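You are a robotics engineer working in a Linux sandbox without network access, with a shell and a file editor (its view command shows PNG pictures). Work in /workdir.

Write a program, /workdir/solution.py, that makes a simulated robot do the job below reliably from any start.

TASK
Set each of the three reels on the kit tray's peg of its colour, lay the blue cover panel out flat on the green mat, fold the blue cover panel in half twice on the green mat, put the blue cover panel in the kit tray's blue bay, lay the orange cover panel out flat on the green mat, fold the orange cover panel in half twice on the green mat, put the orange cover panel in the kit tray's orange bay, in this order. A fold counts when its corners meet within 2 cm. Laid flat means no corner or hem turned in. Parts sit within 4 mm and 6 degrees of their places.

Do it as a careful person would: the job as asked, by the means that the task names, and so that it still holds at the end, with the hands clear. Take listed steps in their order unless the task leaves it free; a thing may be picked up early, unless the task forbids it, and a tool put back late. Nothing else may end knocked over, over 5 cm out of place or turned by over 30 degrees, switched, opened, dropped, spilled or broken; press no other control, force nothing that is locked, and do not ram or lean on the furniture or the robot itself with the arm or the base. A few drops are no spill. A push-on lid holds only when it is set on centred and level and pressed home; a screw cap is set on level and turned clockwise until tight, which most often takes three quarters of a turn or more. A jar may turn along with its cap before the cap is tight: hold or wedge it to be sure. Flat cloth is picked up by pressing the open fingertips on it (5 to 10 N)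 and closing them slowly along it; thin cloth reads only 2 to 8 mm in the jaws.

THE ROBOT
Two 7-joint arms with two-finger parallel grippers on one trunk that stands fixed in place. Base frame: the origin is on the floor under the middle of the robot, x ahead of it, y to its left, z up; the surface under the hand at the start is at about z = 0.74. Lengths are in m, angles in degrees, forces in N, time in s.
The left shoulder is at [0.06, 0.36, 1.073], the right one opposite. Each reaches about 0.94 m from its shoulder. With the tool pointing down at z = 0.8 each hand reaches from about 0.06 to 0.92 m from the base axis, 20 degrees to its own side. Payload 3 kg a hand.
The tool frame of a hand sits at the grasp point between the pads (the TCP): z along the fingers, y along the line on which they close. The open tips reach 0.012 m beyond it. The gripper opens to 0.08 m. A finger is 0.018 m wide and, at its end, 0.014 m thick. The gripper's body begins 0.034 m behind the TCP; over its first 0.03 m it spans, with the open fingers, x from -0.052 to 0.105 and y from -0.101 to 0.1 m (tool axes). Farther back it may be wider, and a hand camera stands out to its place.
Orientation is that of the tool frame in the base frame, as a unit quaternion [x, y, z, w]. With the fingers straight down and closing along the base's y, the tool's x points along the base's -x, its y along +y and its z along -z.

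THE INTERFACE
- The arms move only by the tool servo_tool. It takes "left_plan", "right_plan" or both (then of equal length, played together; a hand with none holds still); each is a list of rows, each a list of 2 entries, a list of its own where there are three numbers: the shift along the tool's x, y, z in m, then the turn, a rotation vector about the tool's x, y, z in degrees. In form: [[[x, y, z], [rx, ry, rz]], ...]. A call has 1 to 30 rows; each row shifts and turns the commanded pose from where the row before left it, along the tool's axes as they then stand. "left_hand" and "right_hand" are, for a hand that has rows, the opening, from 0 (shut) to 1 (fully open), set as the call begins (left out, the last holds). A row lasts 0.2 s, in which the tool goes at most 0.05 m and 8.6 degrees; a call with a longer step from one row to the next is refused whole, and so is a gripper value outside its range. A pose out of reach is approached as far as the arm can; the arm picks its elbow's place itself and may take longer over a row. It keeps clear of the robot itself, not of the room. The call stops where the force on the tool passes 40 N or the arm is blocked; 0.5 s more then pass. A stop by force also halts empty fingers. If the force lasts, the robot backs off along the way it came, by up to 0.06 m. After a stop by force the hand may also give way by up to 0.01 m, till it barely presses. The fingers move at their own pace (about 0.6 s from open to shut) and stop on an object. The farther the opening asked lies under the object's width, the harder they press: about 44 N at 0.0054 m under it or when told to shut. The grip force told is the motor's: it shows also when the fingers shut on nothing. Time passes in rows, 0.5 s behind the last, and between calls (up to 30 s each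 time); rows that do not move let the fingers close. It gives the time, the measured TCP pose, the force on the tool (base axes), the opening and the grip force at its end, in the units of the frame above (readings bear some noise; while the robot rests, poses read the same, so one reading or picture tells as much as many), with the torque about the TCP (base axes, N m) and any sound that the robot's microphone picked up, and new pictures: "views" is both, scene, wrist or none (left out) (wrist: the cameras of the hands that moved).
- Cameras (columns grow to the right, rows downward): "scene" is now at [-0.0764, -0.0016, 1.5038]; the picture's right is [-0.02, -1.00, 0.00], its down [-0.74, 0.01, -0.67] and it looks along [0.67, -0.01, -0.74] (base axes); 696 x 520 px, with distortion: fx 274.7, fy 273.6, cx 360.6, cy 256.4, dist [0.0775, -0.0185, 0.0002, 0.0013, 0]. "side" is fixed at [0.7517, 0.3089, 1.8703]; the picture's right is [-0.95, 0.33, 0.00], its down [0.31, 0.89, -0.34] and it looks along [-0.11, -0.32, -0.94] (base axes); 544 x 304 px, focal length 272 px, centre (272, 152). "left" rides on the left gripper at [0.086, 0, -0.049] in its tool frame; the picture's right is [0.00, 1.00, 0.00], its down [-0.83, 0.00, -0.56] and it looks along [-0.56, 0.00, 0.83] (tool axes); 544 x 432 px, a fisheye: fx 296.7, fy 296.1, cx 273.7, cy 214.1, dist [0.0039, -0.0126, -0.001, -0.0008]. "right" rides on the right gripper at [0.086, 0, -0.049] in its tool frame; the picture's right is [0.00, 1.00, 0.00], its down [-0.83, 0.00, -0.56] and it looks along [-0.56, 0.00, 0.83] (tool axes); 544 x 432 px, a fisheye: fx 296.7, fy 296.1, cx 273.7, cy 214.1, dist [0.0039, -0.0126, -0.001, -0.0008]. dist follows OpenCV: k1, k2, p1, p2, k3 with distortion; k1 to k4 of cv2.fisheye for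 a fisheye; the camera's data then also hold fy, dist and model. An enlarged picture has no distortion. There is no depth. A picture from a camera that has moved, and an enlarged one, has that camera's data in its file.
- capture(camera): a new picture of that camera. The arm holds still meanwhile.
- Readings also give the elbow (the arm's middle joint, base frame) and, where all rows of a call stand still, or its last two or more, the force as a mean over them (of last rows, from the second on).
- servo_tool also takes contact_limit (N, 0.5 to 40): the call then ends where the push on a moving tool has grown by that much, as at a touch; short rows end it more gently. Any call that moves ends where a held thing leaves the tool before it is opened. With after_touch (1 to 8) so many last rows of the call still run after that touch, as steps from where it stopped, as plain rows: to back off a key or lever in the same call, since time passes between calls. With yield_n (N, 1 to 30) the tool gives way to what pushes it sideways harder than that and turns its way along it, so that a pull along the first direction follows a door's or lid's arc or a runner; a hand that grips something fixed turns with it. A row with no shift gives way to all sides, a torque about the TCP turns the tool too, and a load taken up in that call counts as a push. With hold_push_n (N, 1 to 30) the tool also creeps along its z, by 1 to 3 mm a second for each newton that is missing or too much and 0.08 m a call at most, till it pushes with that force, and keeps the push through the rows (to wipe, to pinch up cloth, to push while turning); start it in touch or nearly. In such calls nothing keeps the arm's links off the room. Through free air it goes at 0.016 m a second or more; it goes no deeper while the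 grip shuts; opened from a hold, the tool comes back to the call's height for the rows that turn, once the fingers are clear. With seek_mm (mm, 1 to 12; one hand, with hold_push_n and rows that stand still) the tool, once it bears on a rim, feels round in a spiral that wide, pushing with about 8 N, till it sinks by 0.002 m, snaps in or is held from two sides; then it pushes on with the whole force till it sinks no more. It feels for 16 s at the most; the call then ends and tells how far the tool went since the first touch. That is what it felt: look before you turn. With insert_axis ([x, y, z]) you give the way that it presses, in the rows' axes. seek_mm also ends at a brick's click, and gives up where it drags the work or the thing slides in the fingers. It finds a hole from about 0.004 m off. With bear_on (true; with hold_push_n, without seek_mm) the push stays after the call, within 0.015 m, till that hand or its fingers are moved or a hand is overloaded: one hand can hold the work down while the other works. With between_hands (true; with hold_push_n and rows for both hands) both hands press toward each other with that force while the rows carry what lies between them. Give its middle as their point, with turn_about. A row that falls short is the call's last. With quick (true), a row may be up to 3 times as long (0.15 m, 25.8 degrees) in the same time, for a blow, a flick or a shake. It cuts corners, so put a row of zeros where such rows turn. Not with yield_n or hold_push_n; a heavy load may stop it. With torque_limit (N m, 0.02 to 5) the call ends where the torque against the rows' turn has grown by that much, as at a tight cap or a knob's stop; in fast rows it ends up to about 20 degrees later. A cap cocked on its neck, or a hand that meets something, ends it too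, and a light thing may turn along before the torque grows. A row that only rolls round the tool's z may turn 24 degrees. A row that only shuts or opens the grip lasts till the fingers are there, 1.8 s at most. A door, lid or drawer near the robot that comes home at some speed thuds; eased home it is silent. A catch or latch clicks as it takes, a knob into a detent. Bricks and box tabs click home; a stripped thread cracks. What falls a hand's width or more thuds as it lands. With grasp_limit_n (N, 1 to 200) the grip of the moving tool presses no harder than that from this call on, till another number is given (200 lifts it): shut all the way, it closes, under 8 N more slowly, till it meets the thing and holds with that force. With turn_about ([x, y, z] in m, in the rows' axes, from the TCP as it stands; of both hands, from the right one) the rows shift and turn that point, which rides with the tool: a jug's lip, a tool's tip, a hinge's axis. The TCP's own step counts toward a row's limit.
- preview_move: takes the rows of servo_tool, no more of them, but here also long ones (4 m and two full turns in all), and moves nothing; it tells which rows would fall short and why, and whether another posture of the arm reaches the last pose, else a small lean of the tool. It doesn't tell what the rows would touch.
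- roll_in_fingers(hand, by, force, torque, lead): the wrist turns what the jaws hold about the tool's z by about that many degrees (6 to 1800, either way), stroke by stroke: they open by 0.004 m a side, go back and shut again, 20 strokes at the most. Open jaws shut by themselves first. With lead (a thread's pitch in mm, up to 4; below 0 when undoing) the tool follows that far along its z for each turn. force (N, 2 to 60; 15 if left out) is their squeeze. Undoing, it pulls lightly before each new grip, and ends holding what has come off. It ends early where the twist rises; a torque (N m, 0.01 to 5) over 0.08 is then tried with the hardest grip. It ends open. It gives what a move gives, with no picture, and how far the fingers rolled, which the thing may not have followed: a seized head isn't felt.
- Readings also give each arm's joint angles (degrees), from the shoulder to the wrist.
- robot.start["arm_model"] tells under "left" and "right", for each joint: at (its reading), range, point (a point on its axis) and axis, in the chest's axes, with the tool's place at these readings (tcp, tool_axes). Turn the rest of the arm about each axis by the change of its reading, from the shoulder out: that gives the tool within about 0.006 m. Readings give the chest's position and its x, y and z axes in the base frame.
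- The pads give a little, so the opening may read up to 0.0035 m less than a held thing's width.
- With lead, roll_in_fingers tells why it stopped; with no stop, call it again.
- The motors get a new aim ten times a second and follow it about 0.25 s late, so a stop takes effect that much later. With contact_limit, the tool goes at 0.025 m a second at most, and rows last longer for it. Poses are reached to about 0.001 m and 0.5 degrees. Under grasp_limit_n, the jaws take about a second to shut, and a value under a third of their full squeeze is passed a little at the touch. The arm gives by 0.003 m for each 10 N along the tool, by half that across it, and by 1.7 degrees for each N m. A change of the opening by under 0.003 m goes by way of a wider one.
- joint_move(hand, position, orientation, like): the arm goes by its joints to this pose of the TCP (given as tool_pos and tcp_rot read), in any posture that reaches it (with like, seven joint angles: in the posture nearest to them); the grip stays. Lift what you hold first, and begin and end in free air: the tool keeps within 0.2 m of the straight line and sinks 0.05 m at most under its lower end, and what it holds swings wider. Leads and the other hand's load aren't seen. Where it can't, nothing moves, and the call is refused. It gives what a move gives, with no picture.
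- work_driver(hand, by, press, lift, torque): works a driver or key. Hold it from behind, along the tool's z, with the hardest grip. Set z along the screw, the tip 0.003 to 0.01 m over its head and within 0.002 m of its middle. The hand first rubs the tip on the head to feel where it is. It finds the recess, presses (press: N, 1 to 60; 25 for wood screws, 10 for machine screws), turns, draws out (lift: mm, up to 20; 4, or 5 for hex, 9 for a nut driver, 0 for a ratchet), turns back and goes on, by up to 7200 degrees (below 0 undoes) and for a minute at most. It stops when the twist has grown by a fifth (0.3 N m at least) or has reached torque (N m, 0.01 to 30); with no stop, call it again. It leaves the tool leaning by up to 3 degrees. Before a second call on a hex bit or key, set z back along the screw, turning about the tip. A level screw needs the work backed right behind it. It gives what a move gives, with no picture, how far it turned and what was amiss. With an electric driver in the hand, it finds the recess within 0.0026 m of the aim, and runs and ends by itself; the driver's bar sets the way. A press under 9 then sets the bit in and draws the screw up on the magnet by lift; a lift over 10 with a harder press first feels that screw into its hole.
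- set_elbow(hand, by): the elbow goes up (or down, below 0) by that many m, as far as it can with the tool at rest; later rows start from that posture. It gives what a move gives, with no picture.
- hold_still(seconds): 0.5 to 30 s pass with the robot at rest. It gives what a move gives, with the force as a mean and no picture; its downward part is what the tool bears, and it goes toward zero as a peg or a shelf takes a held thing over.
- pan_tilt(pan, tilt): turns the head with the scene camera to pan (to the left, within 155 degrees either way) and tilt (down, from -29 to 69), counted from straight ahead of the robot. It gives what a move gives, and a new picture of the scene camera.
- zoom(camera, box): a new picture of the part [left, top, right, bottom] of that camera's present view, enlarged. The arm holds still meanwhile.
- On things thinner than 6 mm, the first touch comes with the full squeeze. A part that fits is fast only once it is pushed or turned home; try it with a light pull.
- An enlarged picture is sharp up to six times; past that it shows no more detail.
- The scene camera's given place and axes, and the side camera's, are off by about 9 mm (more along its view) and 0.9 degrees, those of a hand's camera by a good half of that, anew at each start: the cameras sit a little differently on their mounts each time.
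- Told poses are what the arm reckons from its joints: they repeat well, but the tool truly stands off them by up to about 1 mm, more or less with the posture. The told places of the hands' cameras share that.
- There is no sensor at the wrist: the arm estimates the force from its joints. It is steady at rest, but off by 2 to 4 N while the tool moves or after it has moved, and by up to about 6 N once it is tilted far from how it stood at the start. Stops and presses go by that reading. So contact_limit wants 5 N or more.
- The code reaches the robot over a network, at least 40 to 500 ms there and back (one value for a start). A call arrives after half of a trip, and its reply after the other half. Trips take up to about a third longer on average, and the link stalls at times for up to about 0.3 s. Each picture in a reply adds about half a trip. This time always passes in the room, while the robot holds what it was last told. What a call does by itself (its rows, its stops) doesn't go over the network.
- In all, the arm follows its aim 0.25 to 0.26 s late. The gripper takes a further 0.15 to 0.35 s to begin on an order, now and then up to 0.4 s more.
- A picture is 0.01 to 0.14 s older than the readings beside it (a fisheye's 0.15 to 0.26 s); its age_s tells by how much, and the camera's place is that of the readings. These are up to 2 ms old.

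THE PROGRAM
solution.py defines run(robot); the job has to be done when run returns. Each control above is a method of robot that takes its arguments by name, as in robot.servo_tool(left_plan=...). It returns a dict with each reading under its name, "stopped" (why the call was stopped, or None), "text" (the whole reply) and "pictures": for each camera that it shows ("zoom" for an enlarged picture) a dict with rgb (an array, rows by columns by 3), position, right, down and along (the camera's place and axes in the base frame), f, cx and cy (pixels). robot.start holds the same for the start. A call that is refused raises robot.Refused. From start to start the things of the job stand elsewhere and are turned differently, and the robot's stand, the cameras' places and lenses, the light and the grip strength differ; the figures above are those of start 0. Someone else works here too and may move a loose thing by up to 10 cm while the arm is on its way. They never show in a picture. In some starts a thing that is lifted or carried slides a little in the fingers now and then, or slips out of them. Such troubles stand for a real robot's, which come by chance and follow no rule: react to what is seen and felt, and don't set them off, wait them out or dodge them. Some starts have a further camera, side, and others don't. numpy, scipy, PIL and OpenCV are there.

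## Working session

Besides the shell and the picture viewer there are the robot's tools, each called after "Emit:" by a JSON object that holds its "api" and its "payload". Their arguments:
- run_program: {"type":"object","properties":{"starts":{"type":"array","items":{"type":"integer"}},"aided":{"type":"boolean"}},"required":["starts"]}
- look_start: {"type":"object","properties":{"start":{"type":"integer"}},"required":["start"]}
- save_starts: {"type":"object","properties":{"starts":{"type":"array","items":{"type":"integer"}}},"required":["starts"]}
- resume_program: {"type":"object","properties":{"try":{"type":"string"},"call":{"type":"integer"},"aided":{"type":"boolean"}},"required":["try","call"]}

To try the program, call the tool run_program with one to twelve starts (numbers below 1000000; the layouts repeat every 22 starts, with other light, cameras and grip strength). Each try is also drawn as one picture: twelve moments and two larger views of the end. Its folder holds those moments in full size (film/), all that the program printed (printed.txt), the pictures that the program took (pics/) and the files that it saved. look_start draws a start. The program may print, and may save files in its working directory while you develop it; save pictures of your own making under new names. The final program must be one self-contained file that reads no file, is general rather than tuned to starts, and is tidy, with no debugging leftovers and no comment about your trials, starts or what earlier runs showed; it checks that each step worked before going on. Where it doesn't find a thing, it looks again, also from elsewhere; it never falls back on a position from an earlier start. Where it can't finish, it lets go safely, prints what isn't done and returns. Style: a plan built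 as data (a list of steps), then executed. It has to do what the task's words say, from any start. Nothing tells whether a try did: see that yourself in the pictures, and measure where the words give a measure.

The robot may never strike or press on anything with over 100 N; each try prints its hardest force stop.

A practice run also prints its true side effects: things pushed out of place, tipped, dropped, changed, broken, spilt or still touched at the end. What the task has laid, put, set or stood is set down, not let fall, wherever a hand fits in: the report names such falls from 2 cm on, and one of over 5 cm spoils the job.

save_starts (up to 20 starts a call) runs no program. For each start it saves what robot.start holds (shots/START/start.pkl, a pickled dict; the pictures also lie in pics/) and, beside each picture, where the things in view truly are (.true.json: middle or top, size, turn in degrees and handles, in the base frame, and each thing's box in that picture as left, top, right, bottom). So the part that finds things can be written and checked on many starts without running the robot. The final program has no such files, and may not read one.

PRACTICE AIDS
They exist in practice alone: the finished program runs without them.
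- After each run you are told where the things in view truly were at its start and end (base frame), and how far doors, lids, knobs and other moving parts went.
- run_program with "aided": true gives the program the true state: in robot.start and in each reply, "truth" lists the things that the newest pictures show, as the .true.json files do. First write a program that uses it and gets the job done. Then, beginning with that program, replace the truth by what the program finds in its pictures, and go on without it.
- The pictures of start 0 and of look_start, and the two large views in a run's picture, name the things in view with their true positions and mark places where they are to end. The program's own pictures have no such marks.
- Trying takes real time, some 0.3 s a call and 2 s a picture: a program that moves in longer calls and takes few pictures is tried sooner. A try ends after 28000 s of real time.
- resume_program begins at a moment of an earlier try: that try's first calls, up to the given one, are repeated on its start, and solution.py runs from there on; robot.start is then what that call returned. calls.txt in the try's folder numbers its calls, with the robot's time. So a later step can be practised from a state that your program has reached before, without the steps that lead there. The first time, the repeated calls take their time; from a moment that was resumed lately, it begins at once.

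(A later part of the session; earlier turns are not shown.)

```bash
cd /workdir; cat > dev/mont.py <<'E'
import pickle,numpy as np,cv2
for name,rng in (('a',range(0,12)),('b',range(12,24))):
    ims=[]
    for s in rng:
        d=pickle.load(open(f'shots/{s}/start.pkl','rb'))
        im=d['pictures']['scene']['rgb'][140:380,130:590].copy()
        cv2.putText(im,str(s),(5,20),0,0.7,(255,0,0),2)
        ims.append(im)
    M=np.vstack([np.hstack(ims[i:i+3]) for i in range(0,12,3)])
    cv2.imwrite(f'dev/m_{name}.png',M[...,::-1])
E
python3 dev/mont.py
```

```text
(no output)
```

View /workdir/dev/m_a.png

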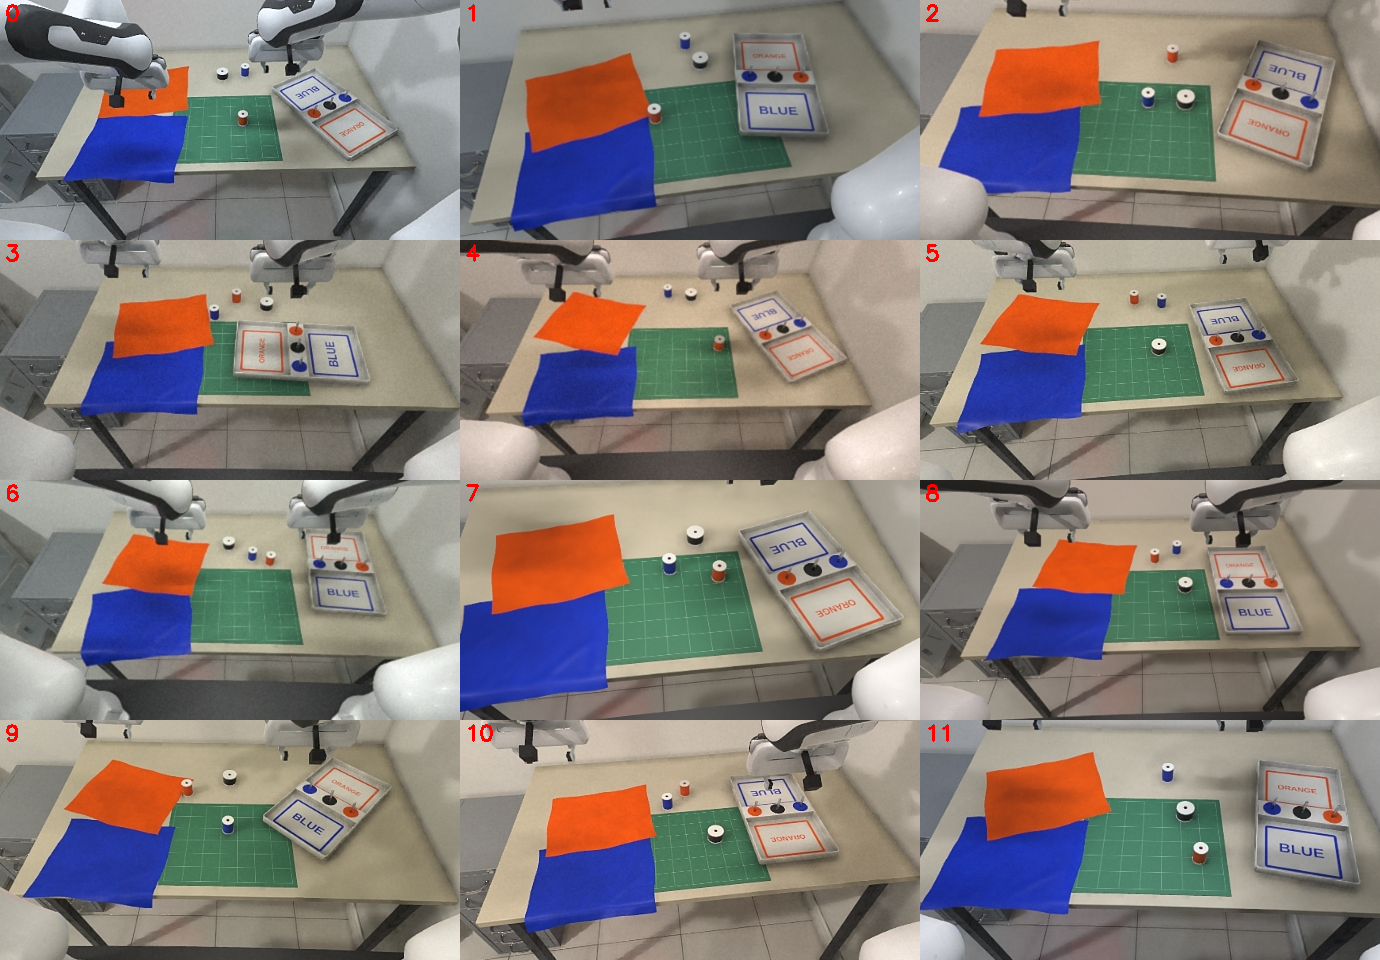

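View /workdir/dev/m_b.png

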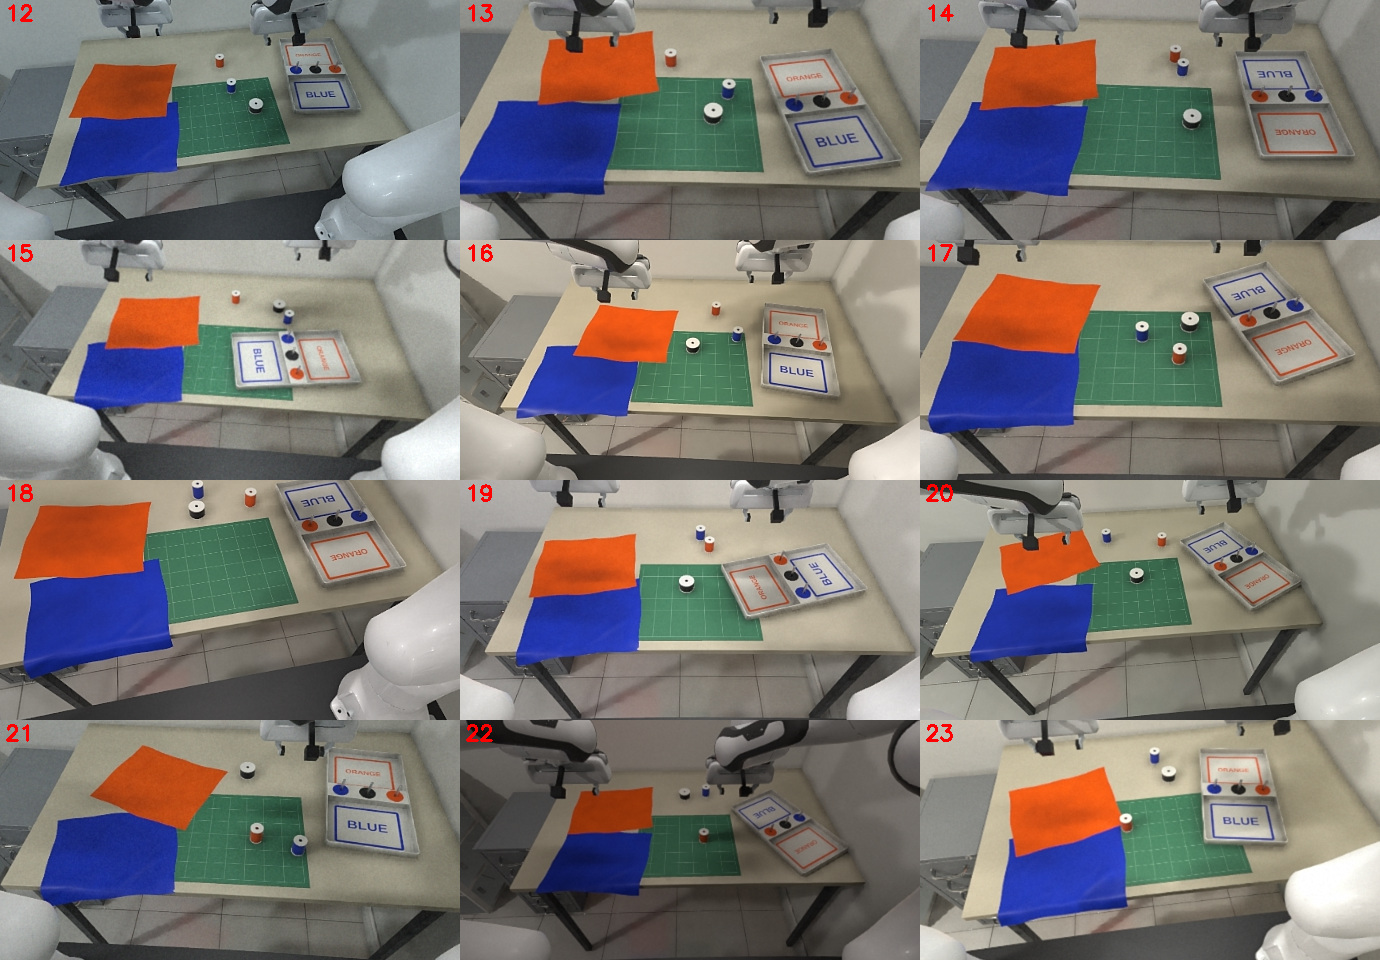

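```bash
cd /workdir; cat > dev/lib0.py <<'E'
import math, time, pickle
import numpy as np, cv2
from scipy.spatial.transform import Rotation as Rot, Slerp
DOWN = Rot.from_quat([0, 1, 0, 0])
def down(yaw=0.0, pitch=0.0, roll=0.0):
    return Rot.from_euler('z', yaw, degrees=True) * DOWN * Rot.from_euler('yx', [pitch, roll], degrees=True)
class Bot:
    def __init__(s, robot):
        s.r = robot; s.last = dict(robot.start); s.n = 0; s.t0=time.time()
    def upd(s, rep):
        s.last.update(rep); s.n += 1; return rep
    def pose(s, h):
        return np.array(s.last[h + '_tool_pos']), Rot.from_quat(s.last[h + '_tcp_rot'])
    def show(s, tag='', hands=('left','right')):
        L = s.last
        print(f"[{s.n}] {tag} t={L['time_s']} wall={time.time()-s.t0:.0f} stop={L.get('stopped')}", *[f"\n     {h}: {L[h+'_tool_pos']} F={L[h+'_ft_force']} w={L[h+'_gripper_width']} g={L[h+'_grasp_force']}" for h in hands], flush=True)
    def truth(s, key='panel'):
        for t in s.last.get('truth', []):
            if key in t['name']: print('   TRUE', {k: v for k, v in t.items() if k not in ('box','corners')})
    def move(s, left=None, right=None, step=0.045, turn=8.0, tail=0, **kw):
        ways = {h: w for h, w in (('left', left), ('right', right)) if w is not None}
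        ways = {h: [s.pose(h)] + [(np.array(p, float), R) for p, R in w] for h, w in ways.items()}
        rows = {h: [] for h in ways}
        for k in range(1, len(next(iter(ways.values())))):
            n = 1
            for w in ways.values():
                n = max(n, math.ceil(np.linalg.norm(w[k][0] - w[k-1][0]) / step - 1e-6), math.ceil(np.degrees((w[k-1][1].inv() * w[k][1]).magnitude()) / turn - 1e-6))
            for h, w in ways.items():
                dp = (w[k][0] - w[k-1][0]) / n; rv = (w[k-1][1].inv() * w[k][1]).as_rotvec() / n; R = w[k-1][1]
                for i in range(n):
                    rows[h].append([R.inv().apply(dp).tolist(), np.degrees(rv).tolist()]); R = R * Rot.from_rotvec(rv)
        for h in rows: rows[h] += [[[0,0,0],[0,0,0]]] * tail
        N = len(next(iter(rows.values())))
        views = kw.pop('views', None)
        for i in range(0, N, 30):
            a = dict(kw)
            if views and i + 30 >= N: a['views'] = views
            rep = s.upd(s.r.servo_tool(**{h + '_plan': r[i:i+30] for h, r in rows.items()}, **a))
            if rep['stopped']: break
        return rep
    def still(s, hands, n=1, **kw):
        return s.upd(s.r.servo_tool(**{h + '_plan': [[[0,0,0],[0,0,0]]] * n for h in hands}, **kw))
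    def cap(s, cam):
        return s.upd(s.r.capture(camera=cam))['pictures'][cam]
    def zoom(s, cam, box):
        return s.upd(s.r.zoom(camera=cam, box=box))['pictures']['zoom']
E
cat > dev/e1.py <<'E'
def run(robot):
    b = Bot(robot)
    rep = b.move(left=[([0.45,0.45,1.10], down(0))], right=[([0.66,-0.39,0.90], down(30))])
    print(rep['text']); print({k:type(v) for k,v in rep.items()})
    b.show('moved')
    b.cap('right'); b.show('cap')
    p=b.zoom('right',[172,100,372,260]); b.show('zoom'); print({k:(v if k!='rgb' else v.shape) for k,v in p.items()})
    b.cap('scene'); b.show('cap'); print(b.last['text'])
    p=b.zoom('scene',[180,170,560,340]); print({k:(v if k!='rgb' else v.shape) for k,v in p.items()})
    b.move(right=[([0.66,-0.39,0.95], down(0)),([0.601,-0.057,0.95], down(0)),([0.601,-0.057,0.85], down(0))]); b.show('over reel')
    b.cap('right')
    b.move(right=[([0.55,-0.35,1.05], down(0))], left=[([0.60,0.20,0.80], down(0))]); b.show('over cloth')
    b.cap('left')
    rep=b.move(left=[([0.60,0.20,0.765], down(0))]); b.show('near')
    rep=b.move(left=[([0.60,0.20,0.745], down(0))], step=0.004, contact_limit=6); b.show('touch'); print(rep['text'])
    rep=b.still(['left'],5,hold_push_n=7); b.show('push'); print(rep['text'])
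    b.cap('left')
    rep=b.still(['left'],8,hold_push_n=7,left_hand=0.0,grasp_limit_n=30); b.show('close'); print(rep['text'])
    b.cap('left')
    b.move(left=[([0.60,0.20,0.82], down(0))], step=0.02); b.show('lift')
    b.cap('left'); b.zoom('scene',[180,170,420,340]); b.truth()
    b.move(left=[([0.60,0.20,0.76], down(0))], step=0.02); b.show('lower')
    b.still(['left'],4,left_hand=1.0); b.show('open')
    b.move(left=[([0.55,0.25,0.95], down(0))]); b.show('up')
    b.cap('left'); b.truth(); b.show()
E
cat dev/lib0.py dev/e1.py > solution.py
```

```text
(no output)
```

Emit:
{"api": "run_program", "payload": {"starts": [0], "aided": true}}

```text
start 0: the program ran to its end; ended at 34 s after 22 calls; force stops 0; side effects: none; picture: runs/003_start0/film.png
truly, at the start (base frame, m): kit tray middle [0.657, -0.388, 0.775], turned 120.0 degrees; orange thread reel middle [0.601, -0.057, 0.767], turned 143.0 degrees; blue thread reel middle [0.888, -0.082, 0.765], turned -56.0 degrees; elastic reel middle [0.875, 0.017, 0.757], turned 139.0 degrees; blue cover panel middle [0.517, 0.331, 0.74], its own corners [[0.384, 0.517, 0.737], [0.377, 0.177, 0.711], [0.642, 0.15, 0.742], [0.664, 0.491, 0.741]], 100% lying open; green mat top [0.59, 0.015, 0.742], turned -90.0 degrees; kit tray's blue bay top [0.757, -0.331, 0.744], turned 120.0 degrees; orange cover panel middle [0.797, 0.333, 0.741], its own corners [[0.959, 0.171, 0.74], [0.925, 0.51, 0.74], [0.644, 0.49, 0.743], [0.678, 0.152, 0.742]], 100% lying open; kit tray's orange bay top [0.557, -0.446, 0.744], turned 120.0 degrees
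truly, at the end (base frame, m): kit tray middle [0.657, -0.388, 0.775], turned 120.0 degrees; orange thread reel middle [0.601, -0.057, 0.767], turned 143.0 degrees; blue thread reel middle [0.888, -0.082, 0.765], turned -56.0 degrees; elastic reel middle [0.875, 0.017, 0.757], turned 139.0 degrees; blue cover panel middle [0.527, 0.303, 0.743], its own corners [[0.398, 0.49, 0.74], [0.386, 0.148, 0.735], [0.644, 0.163, 0.743], [0.677, 0.451, 0.74]], 93% lying open; green mat top [0.59, 0.015, 0.742], turned -90.0 degrees; kit tray's blue bay top [0.757, -0.331, 0.744], turned 120.0 degrees; orange cover panel middle [0.797, 0.333, 0.741], its own corners [[0.959, 0.171, 0.74], [0.925, 0.51, 0.74], [0.644, 0.49, 0.741], [0.678, 0.152, 0.742]], 100% lying open; kit tray's orange bay top [0.557, -0.446, 0.744], turned 120.0 degrees
ce: [-0.17, 18.96, 6.92]
left_moment: [0.37, 0.23, -0.08]
left_gripper_width: 0.0018
left_grasp_force: 27.1
left_joint angles: [13.2, 35.0, 2.0, 122.0, -4.5, 23.2, 19.2]
left_elbow: [0.302, 0.2999, 1.284]
right_tool_pos: [0.5483, -0.3502, 1.0491]
right_tcp_rot: [0.001, 1.0, 0.001, 0.001]
right_ft_force: [0.9, -1.2, -1.7]
right_mean force: [0.67, -1.11, -1.6]
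right_moment: [0.07, 0.28, -0.08]
right_gripper_width: 0.0799
right_grasp_force: 0.1
right_joint angles: [6.5, -8.7, -5.3, 132.0, -0.8, 56.6, 1.8]
right_elbow: [0.094, -0.3639, 1.3979]
left joints allow a turn about the tool's z of: [270.0, -140.0]
chest position: [-0.0001, 0.0004, 1.0727]
chest axes: [[1.0, 0.0, 0.0002], [0.0, 1.0, -0.0004], [-0.0002, 0.0004, 1.0]]
head pan, tilt: [-1.1, 47.7]
[16] lift t=26.7 wall=55 stop=None 
     left: [0.5986, 0.1912, 0.8178] F=[1.8, -2.2, 0.2] w=0.0018 g=26.6 
     right: [0.5485, -0.351, 1.0488] F=[-0.1, -0.7, -2.0] w=0.0799 g=0.0
   TRUE {'name': 'blue cover panel', 'centre': [0.526, 0.304, 0.753], 'top_z': 0.821, 'own_corners': [[0.398, 0.489, 0.74], [0.386, 0.148, 0.735], [0.639, 0.163, 0.788], [0.678, 0.451, 0.74]], 'lies_open': 0.92}
   TRUE {'name': 'orange cover panel', 'centre': [0.797, 0.333, 0.741], 'top_z': 0.747, 'own_corners': [[0.959, 0.171, 0.74], [0.925, 0.51, 0.74], [0.644, 0.49, 0.741], [0.678, 0.152, 0.742]], 'lies_open': 1.0}
[19] lower t=29.1 wall=62 stop=None 
     left: [0.6004, 0.2003, 0.7601] F=[0.1, -1.5, 2.4] w=0.0018 g=26.7 
     right: [0.5483, -0.351, 1.049] F=[0.2, -2.3, -1.4] w=0.0799 g=0.0
[20] open t=31.6 wall=65 stop=None 
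     left: [0.6002, 0.2002, 0.7602] F=[-0.4, -1.8, -0.2] w=0.0799 g=0.1 
     right: [0.5484, -0.351, 1.0489] F=[0.6, -2.4, -1.2] w=0.0799 g=0.0
[21] up t=33.4 wall=68 stop=None 
     left: [0.5505, 0.2502, 0.9501] F=[0.8, -2.5, -0.6] w=0.0799 g=0.0 
     right: [0.5487, -0.351, 1.0487] F=[1.0, -1.2, -2.1] w=0.0799 g=0.0
   TRUE {'name': 'blue cover panel', 'centre': [0.527, 0.303, 0.743], 'top_z': 0.772, 'own_corners': [[0.398, 0.49, 0.74], [0.386, 0.148, 0.735], [0.644, 0.163, 0.743], [0.677, 0.451, 0.74]], 'lies_open': 0.93}
   TRUE {'name': 'orange cover panel', 'centre': [0.797, 0.333, 0.741], 'top_z': 0.744, 'own_corners': [[0.959, 0.171, 0.74], [0.925, 0.51, 0.74], [0.644, 0.49, 0.741], [0.678, 0.152, 0.742]], 'lies_open': 1.0}
[22]  t=33.4 wall=69 stop=None 
     left: [0.5505, 0.2502, 0.9501] F=[0.8, -2.5, -0.6] w=0.0799 g=0.0 
     right: [0.5487, -0.351, 1.0487] F=[1.0, -1.2, -2.1] w=0.0799 g=0.0
```

```bash
cd /workdir; ls runs/003_start0 runs/003_start0/*/; cat runs/003_start0/calls.txt | cut -c1-200; grep -v -E "joint angles|elbow|chest|^right_|head pan" runs/003_start0/printed.txt | cut -c1-700 | head -120
```

```text
runs/003_start0:
calls.txt
film
film.png
pics
printed.txt
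solution.py

runs/003_start0/film/:
00_0s.png
01_3s.png
02_3s.png
03_9s.png
04_9s.png
05_15s.png
06_15s.png
07_25s.png
08_25s.png
09_32s.png
10_32s.png
11_34s.png

runs/003_start0/pics/:
000_left.json
000_left.png
000_right.json
000_right.png
000_scene.json
000_scene.png
000_side.json
000_side.png
002_right.json
002_right.png
003_zoom.json
003_zoom.png
004_scene.json
004_scene.png
005_zoom.json
005_zoom.png
007_right.json
007_right.png
010_left.json
010_left.png
015_left.json
015_left.png
018_left.json
018_left.png
020_left.json
020_left.png
021_zoom.json
021_zoom.png
026_left.json
026_left.png
1 2.0 s servo_tool
2 2.4 s capture
3 2.9 s zoom
4 3.4 s capture
5 3.9 s zoom
6 8.2 s servo_tool
7 8.5 s capture
8 11.5 s servo_tool
9 11.8 s capture
10 13.2 s servo_tool
11 15.0 s servo_tool
12 16.9 s servo_tool
13 17.2 s capture
14 24.6 s servo_tool
15 24.9 s capture
16 26.7 s servo_tool
17 27.1 s capture
18 27.6 s zoom
19 29.1 s servo_tool
20 31.6 s servo_tool
21 33.4 s servo_tool
22 33.8 s capture
time_s: 2.0
left_tool_pos: [0.4497, 0.45, 1.1005]
left_tcp_rot: [0.001, 1.0, -0.001, 0.0]
left_ft_force: [1.3, -2.7, -0.5]
left_moment: [0.33, 0.13, -0.03]
left_gripper_width: 0.0799
left_grasp_force: 0.0
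left joints allow a turn about the tool's z of: [250.0, -190.0]
right joints allow a turn about the tool's z of: [190.0, -210.0]
[1] moved t=2.0 wall=2 stop=None 
     left: [0.4497, 0.45, 1.1005] F=[1.3, -2.7, -0.5] w=0.0799 g=0.0 
     right: [0.6593, -0.3896, 0.8988] F=[0.4, -0.7, -1.9] w=0.0799 g=0.1
[2] cap t=2.0 wall=3 stop=None 
     left: [0.4497, 0.45, 1.1005] F=[1.3, -2.7, -0.5] w=0.0799 g=0.0 
     right: [0.6593, -0.3896, 0.8988] F=[0.4, -0.7, -1.9] w=0.0799 g=0.1
[3] zoom t=2.0 wall=5 stop=None 
     left: [0.4497, 0.45, 1.1005] F=[1.3, -2.7, -0.5] w=0.0799 g=0.0 
     right: [0.6593, -0.3896, 0.8988] F=[0.4, -0.7, -1.9] w=0.0799 g=0.1
{'position': array([ 0.5856, -0.4331,  0.9481]), 'right': array([-0.5012,  0.8653, -0.0016]), 'down': array([0.7147, 0.415 , 0.563 ]), 'along': array([ 0.4878,  0.281 , -0.8265]), 'f': 735.3, 'cx': 276.7, 'cy': 367.7, 'age_s': 0.184, 'rgb': (544, 544, 3)}
[4] cap t=2.0 wall=6 stop=None 
     left: [0.4497, 0.45, 1.1005] F=[1.3, -2.7, -0.5] w=0.0799 g=0.0 
     right: [0.6593, -0.3896, 0.8988] F=[0.4, -0.7, -1.9] w=0.0799 g=0.1
taken
{'position': array([-0.0764, -0.0016,  1.5038]), 'right': array([-0.019 , -0.9998,  0.    ]), 'down': array([-0.7399,  0.014 , -0.6726]), 'along': array([ 0.6724, -0.0128, -0.74  ]), 'f': 518.9, 'cx': 332.4, 'cy': 261.1, 'age_s': 0.114, 'rgb': (517, 696, 3)}
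[6] over reel t=8.2 wall=10 stop=None 
     left: [0.4495, 0.4501, 1.1006] F=[0.3, -1.0, 0.5] w=0.0799 g=0.0 
     right: [0.6027, -0.0569, 0.8516] F=[1.3, -0.8, -1.9] w=0.0799 g=0.1
[8] over cloth t=11.5 wall=14 stop=None 
     left: [0.5994, 0.1996, 0.7986] F=[-0.9, 0.7, 1.2] w=0.0799 g=0.1 
     right: [0.5486, -0.351, 1.0488] F=[0.7, 0.5, -2.1] w=0.0799 g=0.1
[10] near t=13.2 wall=16 stop=None 
     left: [0.6007, 0.1998, 0.7658] F=[0.7, -1.4, 0.6] w=0.0799 g=0.1 
     right: [0.5487, -0.3508, 1.0488] F=[-0.3, -1.2, -1.9] w=0.0799 g=0.1
[11] touch t=15.0 wall=20 stop=stopped in row 5 (left hand): the force on the tool changed by as much as was asked; the commanded pose now lies on the row's line, as far along as the tool got 
     left: [0.6009, 0.1994, 0.7554] F=[-1.5, -3.6, 1.2] w=0.0799 g=0.0 
     right: [0.5486, -0.3506, 1.0489] F=[-1.7, -1.1, -0.8] w=0.0799 g=0.0
time_s: 15.0
left_tool_pos: [0.6009, 0.1994, 0.7554]
left_tcp_rot: [0.0, 1.0, -0.001, 0.0]
left_ft_force: [-1.5, -3.6, 1.2]
left_moment: [0.45, -0.01, -0.08]
left_gripper_width: 0.0799
left_grasp_force: 0.0
left joints allow a turn about the tool's z of: [270.0, -140.0]
stopped in row 5 (left hand): the force on the tool changed by as much as was asked; the commanded pose now lies on the row's line, as far along as the tool got
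[12] push t=16.9 wall=24 stop=None 
     left: [0.601, 0.1994, 0.7549] F=[-3.0, -0.7, 9.0] w=0.0799 g=0.1 
     right: [0.5484, -0.3507, 1.049] F=[0.0, -1.3, -0.8] w=0.0799 g=0.0
time_s: 16.9
left_tool_pos: [0.601, 0.1994, 0.7549]
left_tcp_rot: [0.002, 1.0, -0.005, 0.001]
left_ft_force: [-3.0, -0.7, 9.0]
left_mean force: [-1.24, -1.84, 6.4]
left_moment: [-0.19, 0.07, -0.12]
left_gripper_width: 0.0799
left_grasp_force: 0.1
left joints allow a turn about the tool's z of: [270.0, -140.0]
[14] close t=24.6 wall=47 stop=None 
     left: [0.6011, 0.2096, 0.7556] F=[-0.2, 19.4, 6.8] w=0.0018 g=27.1 
     right: [0.5483, -0.3502, 1.0491] F=[0.9, -1.2, -1.7] w=0.0799 g=0.1
time_s: 24.6
left_tool_pos: [0.6011, 0.2096, 0.7556]
left_tcp_rot: [-0.002, 1.0, 0.005, 0.0]
left_ft_force: [-0.2, 19.4, 6.8]
left_mean force: [-0.17, 18.96, 6.92]
left_moment: [0.37, 0.23, -0.08]
left_gripper_width: 0.0018
left_grasp_force: 27.1
left joints allow a turn about the tool's z of: [270.0, -140.0]
[16] lift t=26.7 wall=55 stop=None 
     left: [0.5986, 0.1912, 0.8178] F=[1.8, -2.2, 0.2] w=0.0018 g=26.6 
     right: [0.5485, -0.351, 1.0488] F=[-0.1, -0.7, -2.0] w=0.0799 g=0.0
   TRUE {'name': 'blue cover panel', 'centre': [0.526, 0.304, 0.753], 'top_z': 0.821, 'own_corners': [[0.398, 0.489, 0.74], [0.386, 0.148, 0.735], [0.639, 0.163, 0.788], [0.678, 0.451, 0.74]], 'lies_open': 0.92}
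   TRUE {'name': 'orange cover panel', 'centre': [0.797, 0.333, 0.741], 'top_z': 0.747, 'own_corners': [[0.959, 0.171, 0.74], [0.925, 0.51, 0.74], [0.644, 0.49, 0.741], [0.678, 0.152, 0.742]], 'lies_open': 1.0}
[19] lower t=29.1 wall=62 stop=None 
     left: [0.6004, 0.2003, 0.7601] F=[0.1, -1.5, 2.4] w=0.0018 g=26.7 
     right: [0.5483, -0.351, 1.049] F=[0.2, -2.3, -1.4] w=0.0799 g=0.0
[20] open t=31.6 wall=65 stop=None 
     left: [0.6002, 0.2002, 0.7602] F=[-0.4, -1.8, -0.2] w=0.0799 g=0.1 
     right: [0.5484, -0.351, 1.0489] F=[0.6, -2.4, -1.2] w=0.0799 g=0.0
[21] up t=33.4 wall=68 stop=None 
     left: [0.5505, 0.2502, 0.9501] F=[0.8, -2.5, -0.6] w=0.0799 g=0.0 
     right: [0.5487, -0.351, 1.0487] F=[1.0, -1.2, -2.1] w=0.0799 g=0.0
   TRUE {'name': 'blue cover panel', 'centre': [0.527, 0.303, 0.743], 'top_z': 0.772, 'own_corners': [[0.398, 0.49, 0.74], [0.386, 0.148, 0.735], [0.644, 0.163, 0.743], [0.677, 0.451, 0.74]], 'lies_open': 0.93}
   TRUE {'name': 'orange cover panel', 'centre': [0.797, 0.333, 0.741], 'top_z': 0.744, 'own_corners': [[0.959, 0.171, 0.74], [0.925, 0.51, 0.74], [0.644, 0.49, 0.741], [0.678, 0.152, 0.742]], 'lies_open': 1.0}
[22]  t=33.4 wall=69 stop=None 
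     left: [0.5505, 0.2502, 0.9501] F=[0.8, -2.5, -0.6] w=0.0799 g=0.0 
     right: [0.5487, -0.351, 1.0487] F=[1.0, -1.2, -2.1] w=0.0799 g=0.0
```

View /workdir/runs/003_start0/film.png

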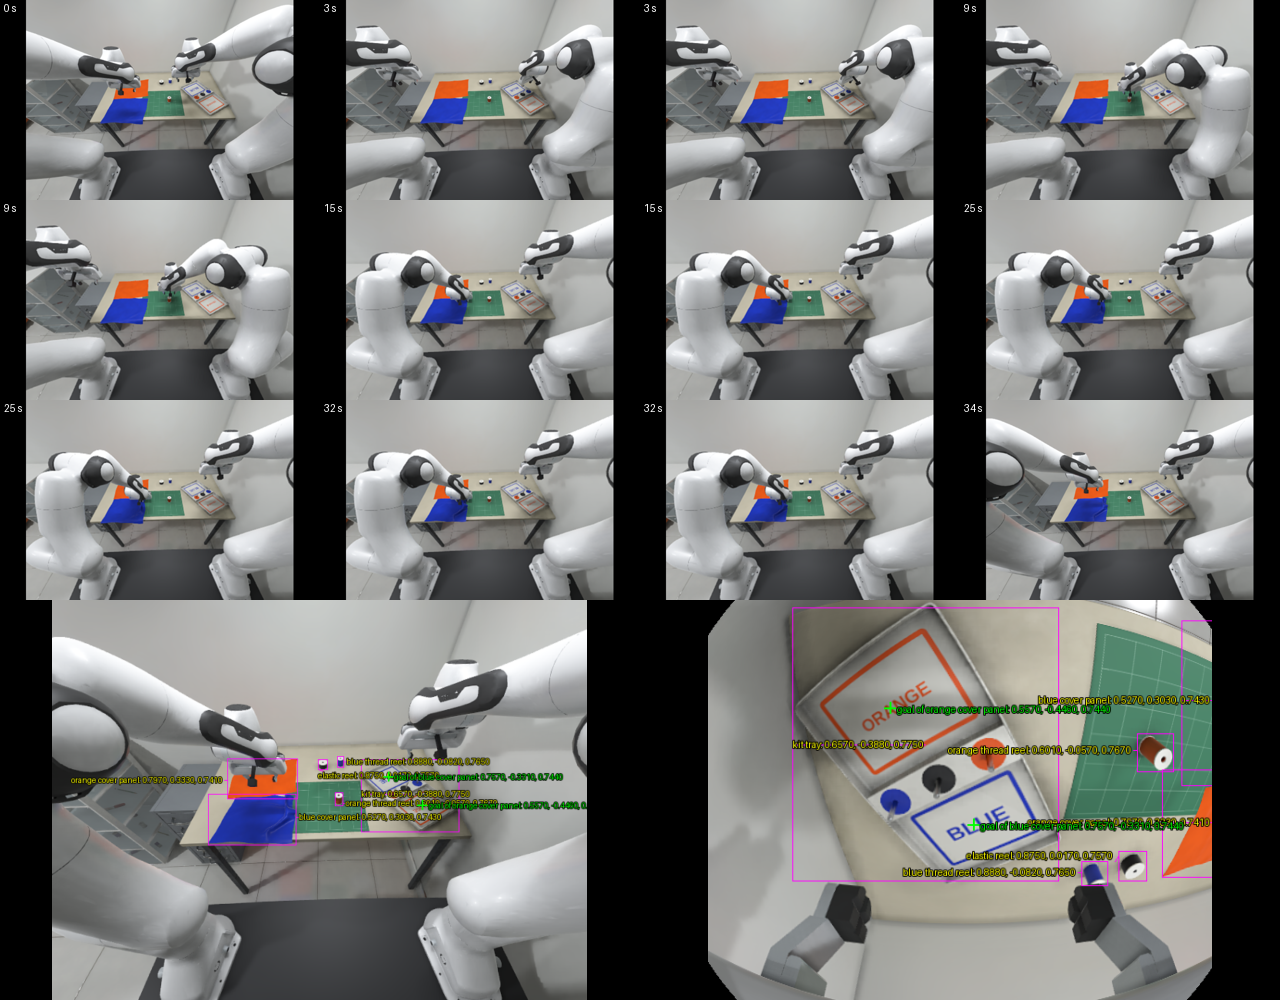

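```bash
cd /workdir; cat > dev/sheet.py <<'E'
import sys,cv2,numpy as np,glob
# usage: sheet.py out cols width files...
out,cols,W=sys.argv[1],int(sys.argv[2]),int(sys.argv[3])
ims=[]
for f in sys.argv[4:]:
    im=cv2.imread(f); h,w=im.shape[:2]
    im=cv2.resize(im,(W,int(h*W/w)),interpolation=cv2.INTER_AREA)
    t=f.split('/')[-1][:-4]
    cv2.putText(im,t,(4,14),0,0.5,(0,0,0),3);cv2.putText(im,t,(4,14),0,0.5,(0,255,255),1)
    ims.append(im)
rows=[]
for i in range(0,len(ims),cols):
    r=ims[i:i+cols]; H=max(x.shape[0] for x in r)
    r=[np.pad(x,((0,H-x.shape[0]),(0,0),(0,0))) for x in r]+[np.zeros((H,W,3),np.uint8)]*(cols-len(r))
    rows.append(np.hstack(r))
cv2.imwrite(out,np.vstack(rows))
E
P=runs/003_start0/pics; python3 dev/sheet.py dev/s.png 3 480 $P/002_right.png $P/003_zoom.png $P/005_zoom.png $P/007_right.png $P/010_left.png $P/015_left.png $P/018_left.png $P/020_left.png $P/026_left.png
```

```text
(no output)
```

View /workdir/dev/s.png

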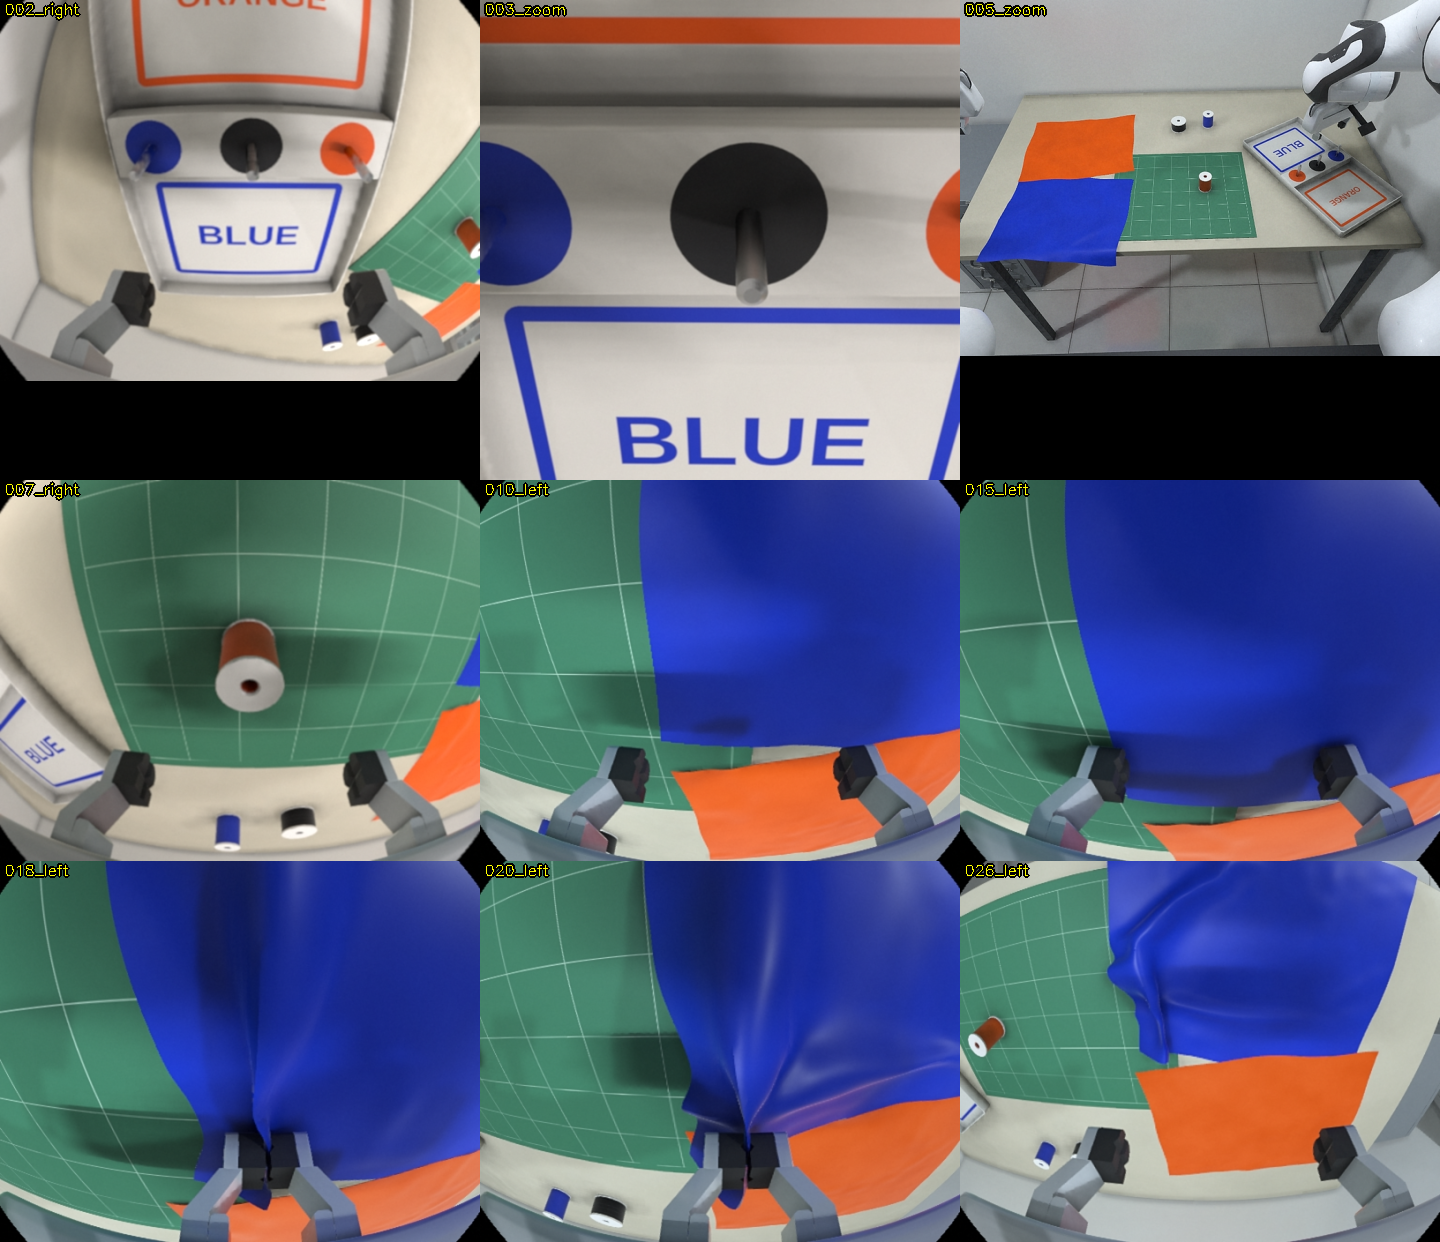

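```bash
cd /workdir; cat > dev/cam.py <<'E'
import numpy as np, cv2, json
def project(pic, P):
    P = np.asarray(P, float)
    d = P - pic['position']
    x, y, z = d @ np.asarray(pic['right']), d @ np.asarray(pic['down']), d @ np.asarray(pic['along'])
    k = pic.get('dist')
    if pic.get('model') == 'fisheye':
        r = np.hypot(x, y) + 1e-12; t = np.arctan2(r, z); t2 = t * t
        s = t * (1 + t2 * (k[0] + t2 * (k[1] + t2 * (k[2] + t2 * k[3])))) / r
        a, b = x * s, y * s; ok = t < 1.15
    else:
        ok = z > 1e-3; z = np.where(ok, z, 1.0); a, b = x / z, y / z
        if k is not None:
            r2 = a * a + b * b; g = 1 + r2 * (k[0] + r2 * (k[1] + r2 * k[4])); ok &= r2 < 3
            a, b = a * g + 2 * k[2] * a * b + k[3] * (r2 + 2 * a * a), b * g + k[2] * (r2 + 2 * b * b) + 2 * k[3] * a * b
    uv = np.stack([pic['cx'] + pic['f'] * a, pic['cy'] + pic.get('fy', pic['f']) * b], -1)
    return np.where(ok[..., None], uv, -1e4)
def ortho(pic, x0, x1, y0, y1, z=0.742, res=0.002):
    xs = np.arange(x1, x0, -res); ys = np.arange(y1, y0, -res)
    X, Y = np.meshgrid(xs, ys, indexing='ij')
    uv = project(pic, np.stack([X, Y, np.full_like(X, z)], -1)).astype(np.float32)
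    return cv2.remap(pic['rgb'], uv[..., 0], uv[..., 1], cv2.INTER_LINEAR)
def load(f):
    p = json.load(open(f[:-4] + '.json')); p = {k: (np.array(v) if isinstance(v, list) else v) for k, v in p.items()}
    p['rgb'] = cv2.imread(f)[..., ::-1].copy(); return p
def grid(im, x1, y1, res, step=0.1):
    im = im.copy()
    for x in np.arange(-1, 2, step):
        r = int(round((x1 - x) / res))
        if 0 <= r < im.shape[0]: im[r, ::4] = 255; cv2.putText(im, f'{x:.2f}', (0, r), 0, 0.35, (255, 255, 0), 1)
    for y in np.arange(-1, 2, step):
        c = int(round((y1 - y) / res))
        if 0 <= c < im.shape[1]: im[::4, c] = 255; cv2.putText(im, f'{y:.2f}', (c, 10), 0, 0.35, (255, 255, 0), 1)
    return im
E
cd dev; python3 -c "
from cam import *
import pickle
p=load('../runs/003_start0/pics/005_zoom.png')
a=grid(ortho(p,0.2,1.25,-0.95,0.85,res=0.003),1.25,0.85,0.003)
o=[a]
for s in (1,2,18):
    p=pickle.load(open(f'../shots/{s}/start.pkl','rb'))['pictures']['scene']
    o.append(grid(ortho(p,0.2,1.25,-0.95,0.85,res=0.003),1.25,0.85,0.003))
cv2.imwrite('s.png',np.vstack([np.hstack(o[:2]),np.hstack(o[2:])])[...,::-1])
for s in range(24):
    P=pickle.load(open(f'../shots/{s}/start.pkl','rb'))['pictures']
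    print(s,P['scene']['position'],P['scene']['f'],P['scene']['rgb'].shape[:2],P['scene'].get('model'),'|',P['left']['f'],P['left']['rgb'].shape[:2],P['left'].get('model'),P['right']['f'], np.round(P['left']['along'],2), P['side']['position'])
"
```

```text
0 [-0.0764 -0.0016  1.5038] 274.7 (520, 696) radial | 296.7 (432, 544) fisheye 296.7 [ 0.56 -0.   -0.83] [0.7517 0.3089 1.8703]
1 [-0.0839 -0.0111  1.4948] 322.8 (520, 696) radial | 296.7 (432, 544) fisheye 296.7 [ 0.56 -0.   -0.83] [ 0.7047 -0.3981  1.8196]
2 [-0.083   0.0047  1.4951] 330.3 (520, 696) radial | 296.7 (432, 544) fisheye 296.7 [ 0.56  0.   -0.83] [0.4021 0.3529 1.8897]
3 [-0.0794  0.      1.4995] 289.2 (520, 696) radial | 296.7 (432, 544) fisheye 296.7 [ 0.56 -0.   -0.83] [ 0.7164 -0.3056  1.7567]
4 [-7.7700e-02 -1.3000e-03  1.4928e+00] 266.4 (520, 696) radial | 296.7 (432, 544) fisheye 296.7 [ 0.56 -0.   -0.83] [ 0.7475 -0.3038  2.2666]
5 [-0.08   -0.0065  1.4991] 283.1 (520, 696) radial | 296.7 (432, 544) fisheye 296.7 [ 0.56  0.   -0.83] [0.3597 0.3748 2.1536]
6 [-8.3900e-02  9.0000e-04  1.4938e+00] 252.2 (520, 696) radial | 296.7 (432, 544) fisheye 296.7 [ 0.56  0.   -0.83] [ 0.6474 -0.4628  1.8599]
7 [-0.0845 -0.0077  1.4936] 354.3 (520, 696) radial | 296.7 (432, 544) fisheye 296.7 [ 0.56  0.   -0.83] [ 0.5171 -0.107   1.9296]
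8 [-7.8400e-02 -1.4000e-03  1.5007e+00] 278.5 (520, 696) radial | 296.7 (432, 544) fisheye 296.7 [ 0.56 -0.   -0.83] [ 0.5246 -0.3522  1.8535]
9 [-0.0816  0.0027  1.4967] 307.3 (520, 696) radial | 296.7 (432, 544) fisheye 296.7 [ 0.56 -0.   -0.83] [ 0.5948 -0.2708  1.9399]
10 [-0.0761 -0.0105  1.5052] 318.5 (520, 696) radial | 296.7 (432, 544) fisheye 296.7 [ 0.56 -0.   -0.83] [ 0.6616 -0.1529  1.8814]
11 [-8.1500e-02  1.1000e-03  1.4968e+00] 348.6 (520, 696) radial | 296.7 (432, 544) fisheye 296.7 [ 0.56 -0.   -0.83] [ 0.0857 -0.216   2.226 ]
12 [-0.0832 -0.0128  1.496 ] 257.1 (520, 696) radial | 296.7 (432, 544) fisheye 296.7 [ 0.56  0.   -0.83] [ 0.7772 -0.0091  2.271 ]
13 [-8.1500e-02  3.0000e-04  1.4968e+00] 342.9 (520, 696) radial | 296.7 (432, 544) fisheye 296.7 [ 0.56  0.   -0.83] [ 0.549  -0.1849  1.9126]
14 [-0.0805  0.0034  1.4981] 334.6 (520, 696) radial | 296.7 (432, 544) fisheye 296.7 [ 0.56 -0.   -0.83] [ 0.7384 -0.043   1.909 ]
15 [-0.0815  0.005   1.497 ] 265.7 (520, 696) radial | 296.7 (432, 544) fisheye 296.7 [ 0.56  0.   -0.83] [ 0.2266 -0.0617  1.7794]
16 [-0.0799  0.0029  1.4989] 261.9 (520, 696) radial | 296.7 (432, 544) fisheye 296.7 [ 0.56 -0.   -0.83] [0.6661 0.3361 1.8526]
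17 [-0.082   0.0015  1.4962] 344.8 (520, 696) radial | 296.7 (432, 544) fisheye 296.7 [ 0.56 -0.   -0.83] [ 0.8344 -0.2959  2.2437]
18 [-0.0885 -0.0142  1.4903] 332.8 (520, 696) radial | 296.7 (432, 544) fisheye 296.7 [ 0.56  0.   -0.83] [ 0.6529 -0.4341  1.8509]
19 [-7.8700e-02 -8.0000e-04  1.5006e+00] 303.2 (520, 696) radial | 296.7 (432, 544) fisheye 296.7 [ 0.56  0.   -0.83] [ 0.795  -0.3282  1.8598]
20 [-0.0793 -0.0075  1.5001] 278.9 (520, 696) radial | 296.7 (432, 544) fisheye 296.7 [ 0.56 -0.   -0.83] [0.8256 0.012  1.941 ]
21 [-0.0824  0.0039  1.4958] 324.1 (520, 696) radial | 296.7 (432, 544) fisheye 296.7 [ 0.56 -0.   -0.83] [0.3061 0.2005 2.258 ]
22 [-0.0765 -0.0025  1.5036] 257.2 (520, 696) radial | 296.7 (432, 544) fisheye 296.7 [ 0.56  0.   -0.83] [ 0.957  -0.1375  1.8955]
23 [-0.0841 -0.0094  1.4943] 303.7 (520, 696) radial | 296.7 (432, 544) fisheye 296.7 [ 0.56 -0.   -0.83] [ 0.6596 -0.0764  1.87  ]
```

View /workdir/dev/s.png

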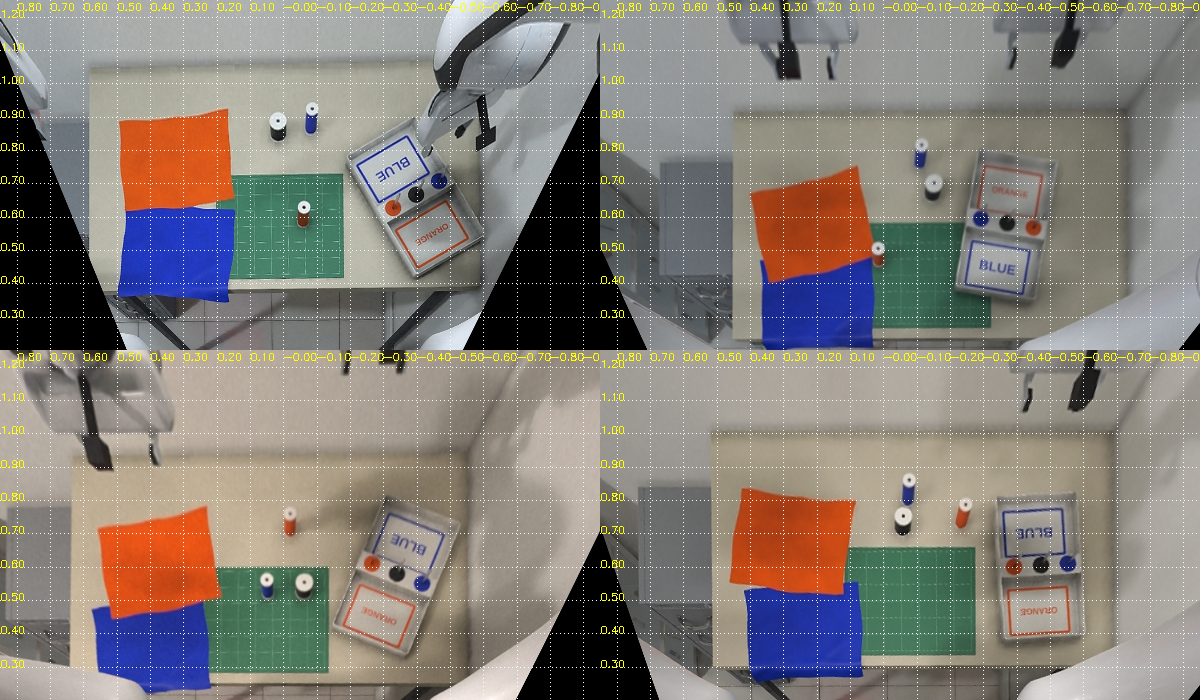

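```bash
cd /workdir; cat >> dev/lib0.py <<'E'
def T(b, name):
    for t in b.last['truth']:
        if t['name'] == name: return t
def snap(b, tag, box=None, key='panel'):
    sc = b.r.start['pictures'].get('scene') if 'pictures' in b.r.start else None
    p = b.cap('scene') if box is None else b.zoom('scene', box)
    print('--', tag, 't', b.last['time_s']); b.truth(key); return p
def press(b, hands, n=5, force=6):
    return b.still(hands, n, hold_push_n=force)
E
cat > dev/e2.py <<'E'
BOX=[100,130,520,400]
def run(robot):
    b = Bot(robot)
    # orange to the left
    p=np.array([0.70,0.40,0.79])
    b.move(left=[(p+[0,0,0.1],down(90)),(p,down(90))], right=[([0.5,-0.2,1.0],down(0)),([0.45,-0.15,0.95],down(-90))], left_hand=1.0, right_hand=0.25); b.show('over')
    b.move(left=[(p+[0,0,-0.035],down(90))], step=0.02); b.show('near')
    press(b,['left']); b.show('press')
    q=b.pose('left')[0]+[0.05,0.06,0]
    b.move(left=[(q,down(90))], step=0.015, hold_push_n=5); b.show('drag')
    b.move(left=[(q+[0,0,0.06],down(90))]);
    snap(b,'orange dragged',BOX)
    L=np.array([0.525,0.09,0.80]); R=np.array([0.345,0.08,0.80])
    b.move(left=[(L+[0,0,0.03],down(-90)),(L,down(-90))], right=[(R+[0,0,0.1],down(-90)),(R,down(-90))], left_hand=0.25); b.show('over blue')
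    b.move(left=[(L+[0,0,-0.043],down(-90))], right=[(R+[0,0,-0.043],down(-90))], step=0.02); b.show('near')
    press(b,['left','right']); b.show('press')
    d=np.array([0.083,-0.32,0])
    b.move(left=[(b.pose('left')[0]+d,down(-90))], right=[(b.pose('right')[0]+d,down(-90))], step=0.02, hold_push_n=5); b.show('drag')
    b.cap('left')
    b.move(left=[(b.pose('left')[0]+[0,0,0.1],down(-90)),([0.55,0.2,1.05],down(0))], right=[(b.pose('right')[0]+[0,0,0.1],down(-90)),([0.5,-0.35,1.05],down(0))])
    snap(b,'blue dragged',BOX)
E
cat dev/lib0.py dev/e2.py > solution.py
```

```text
(no output)
```

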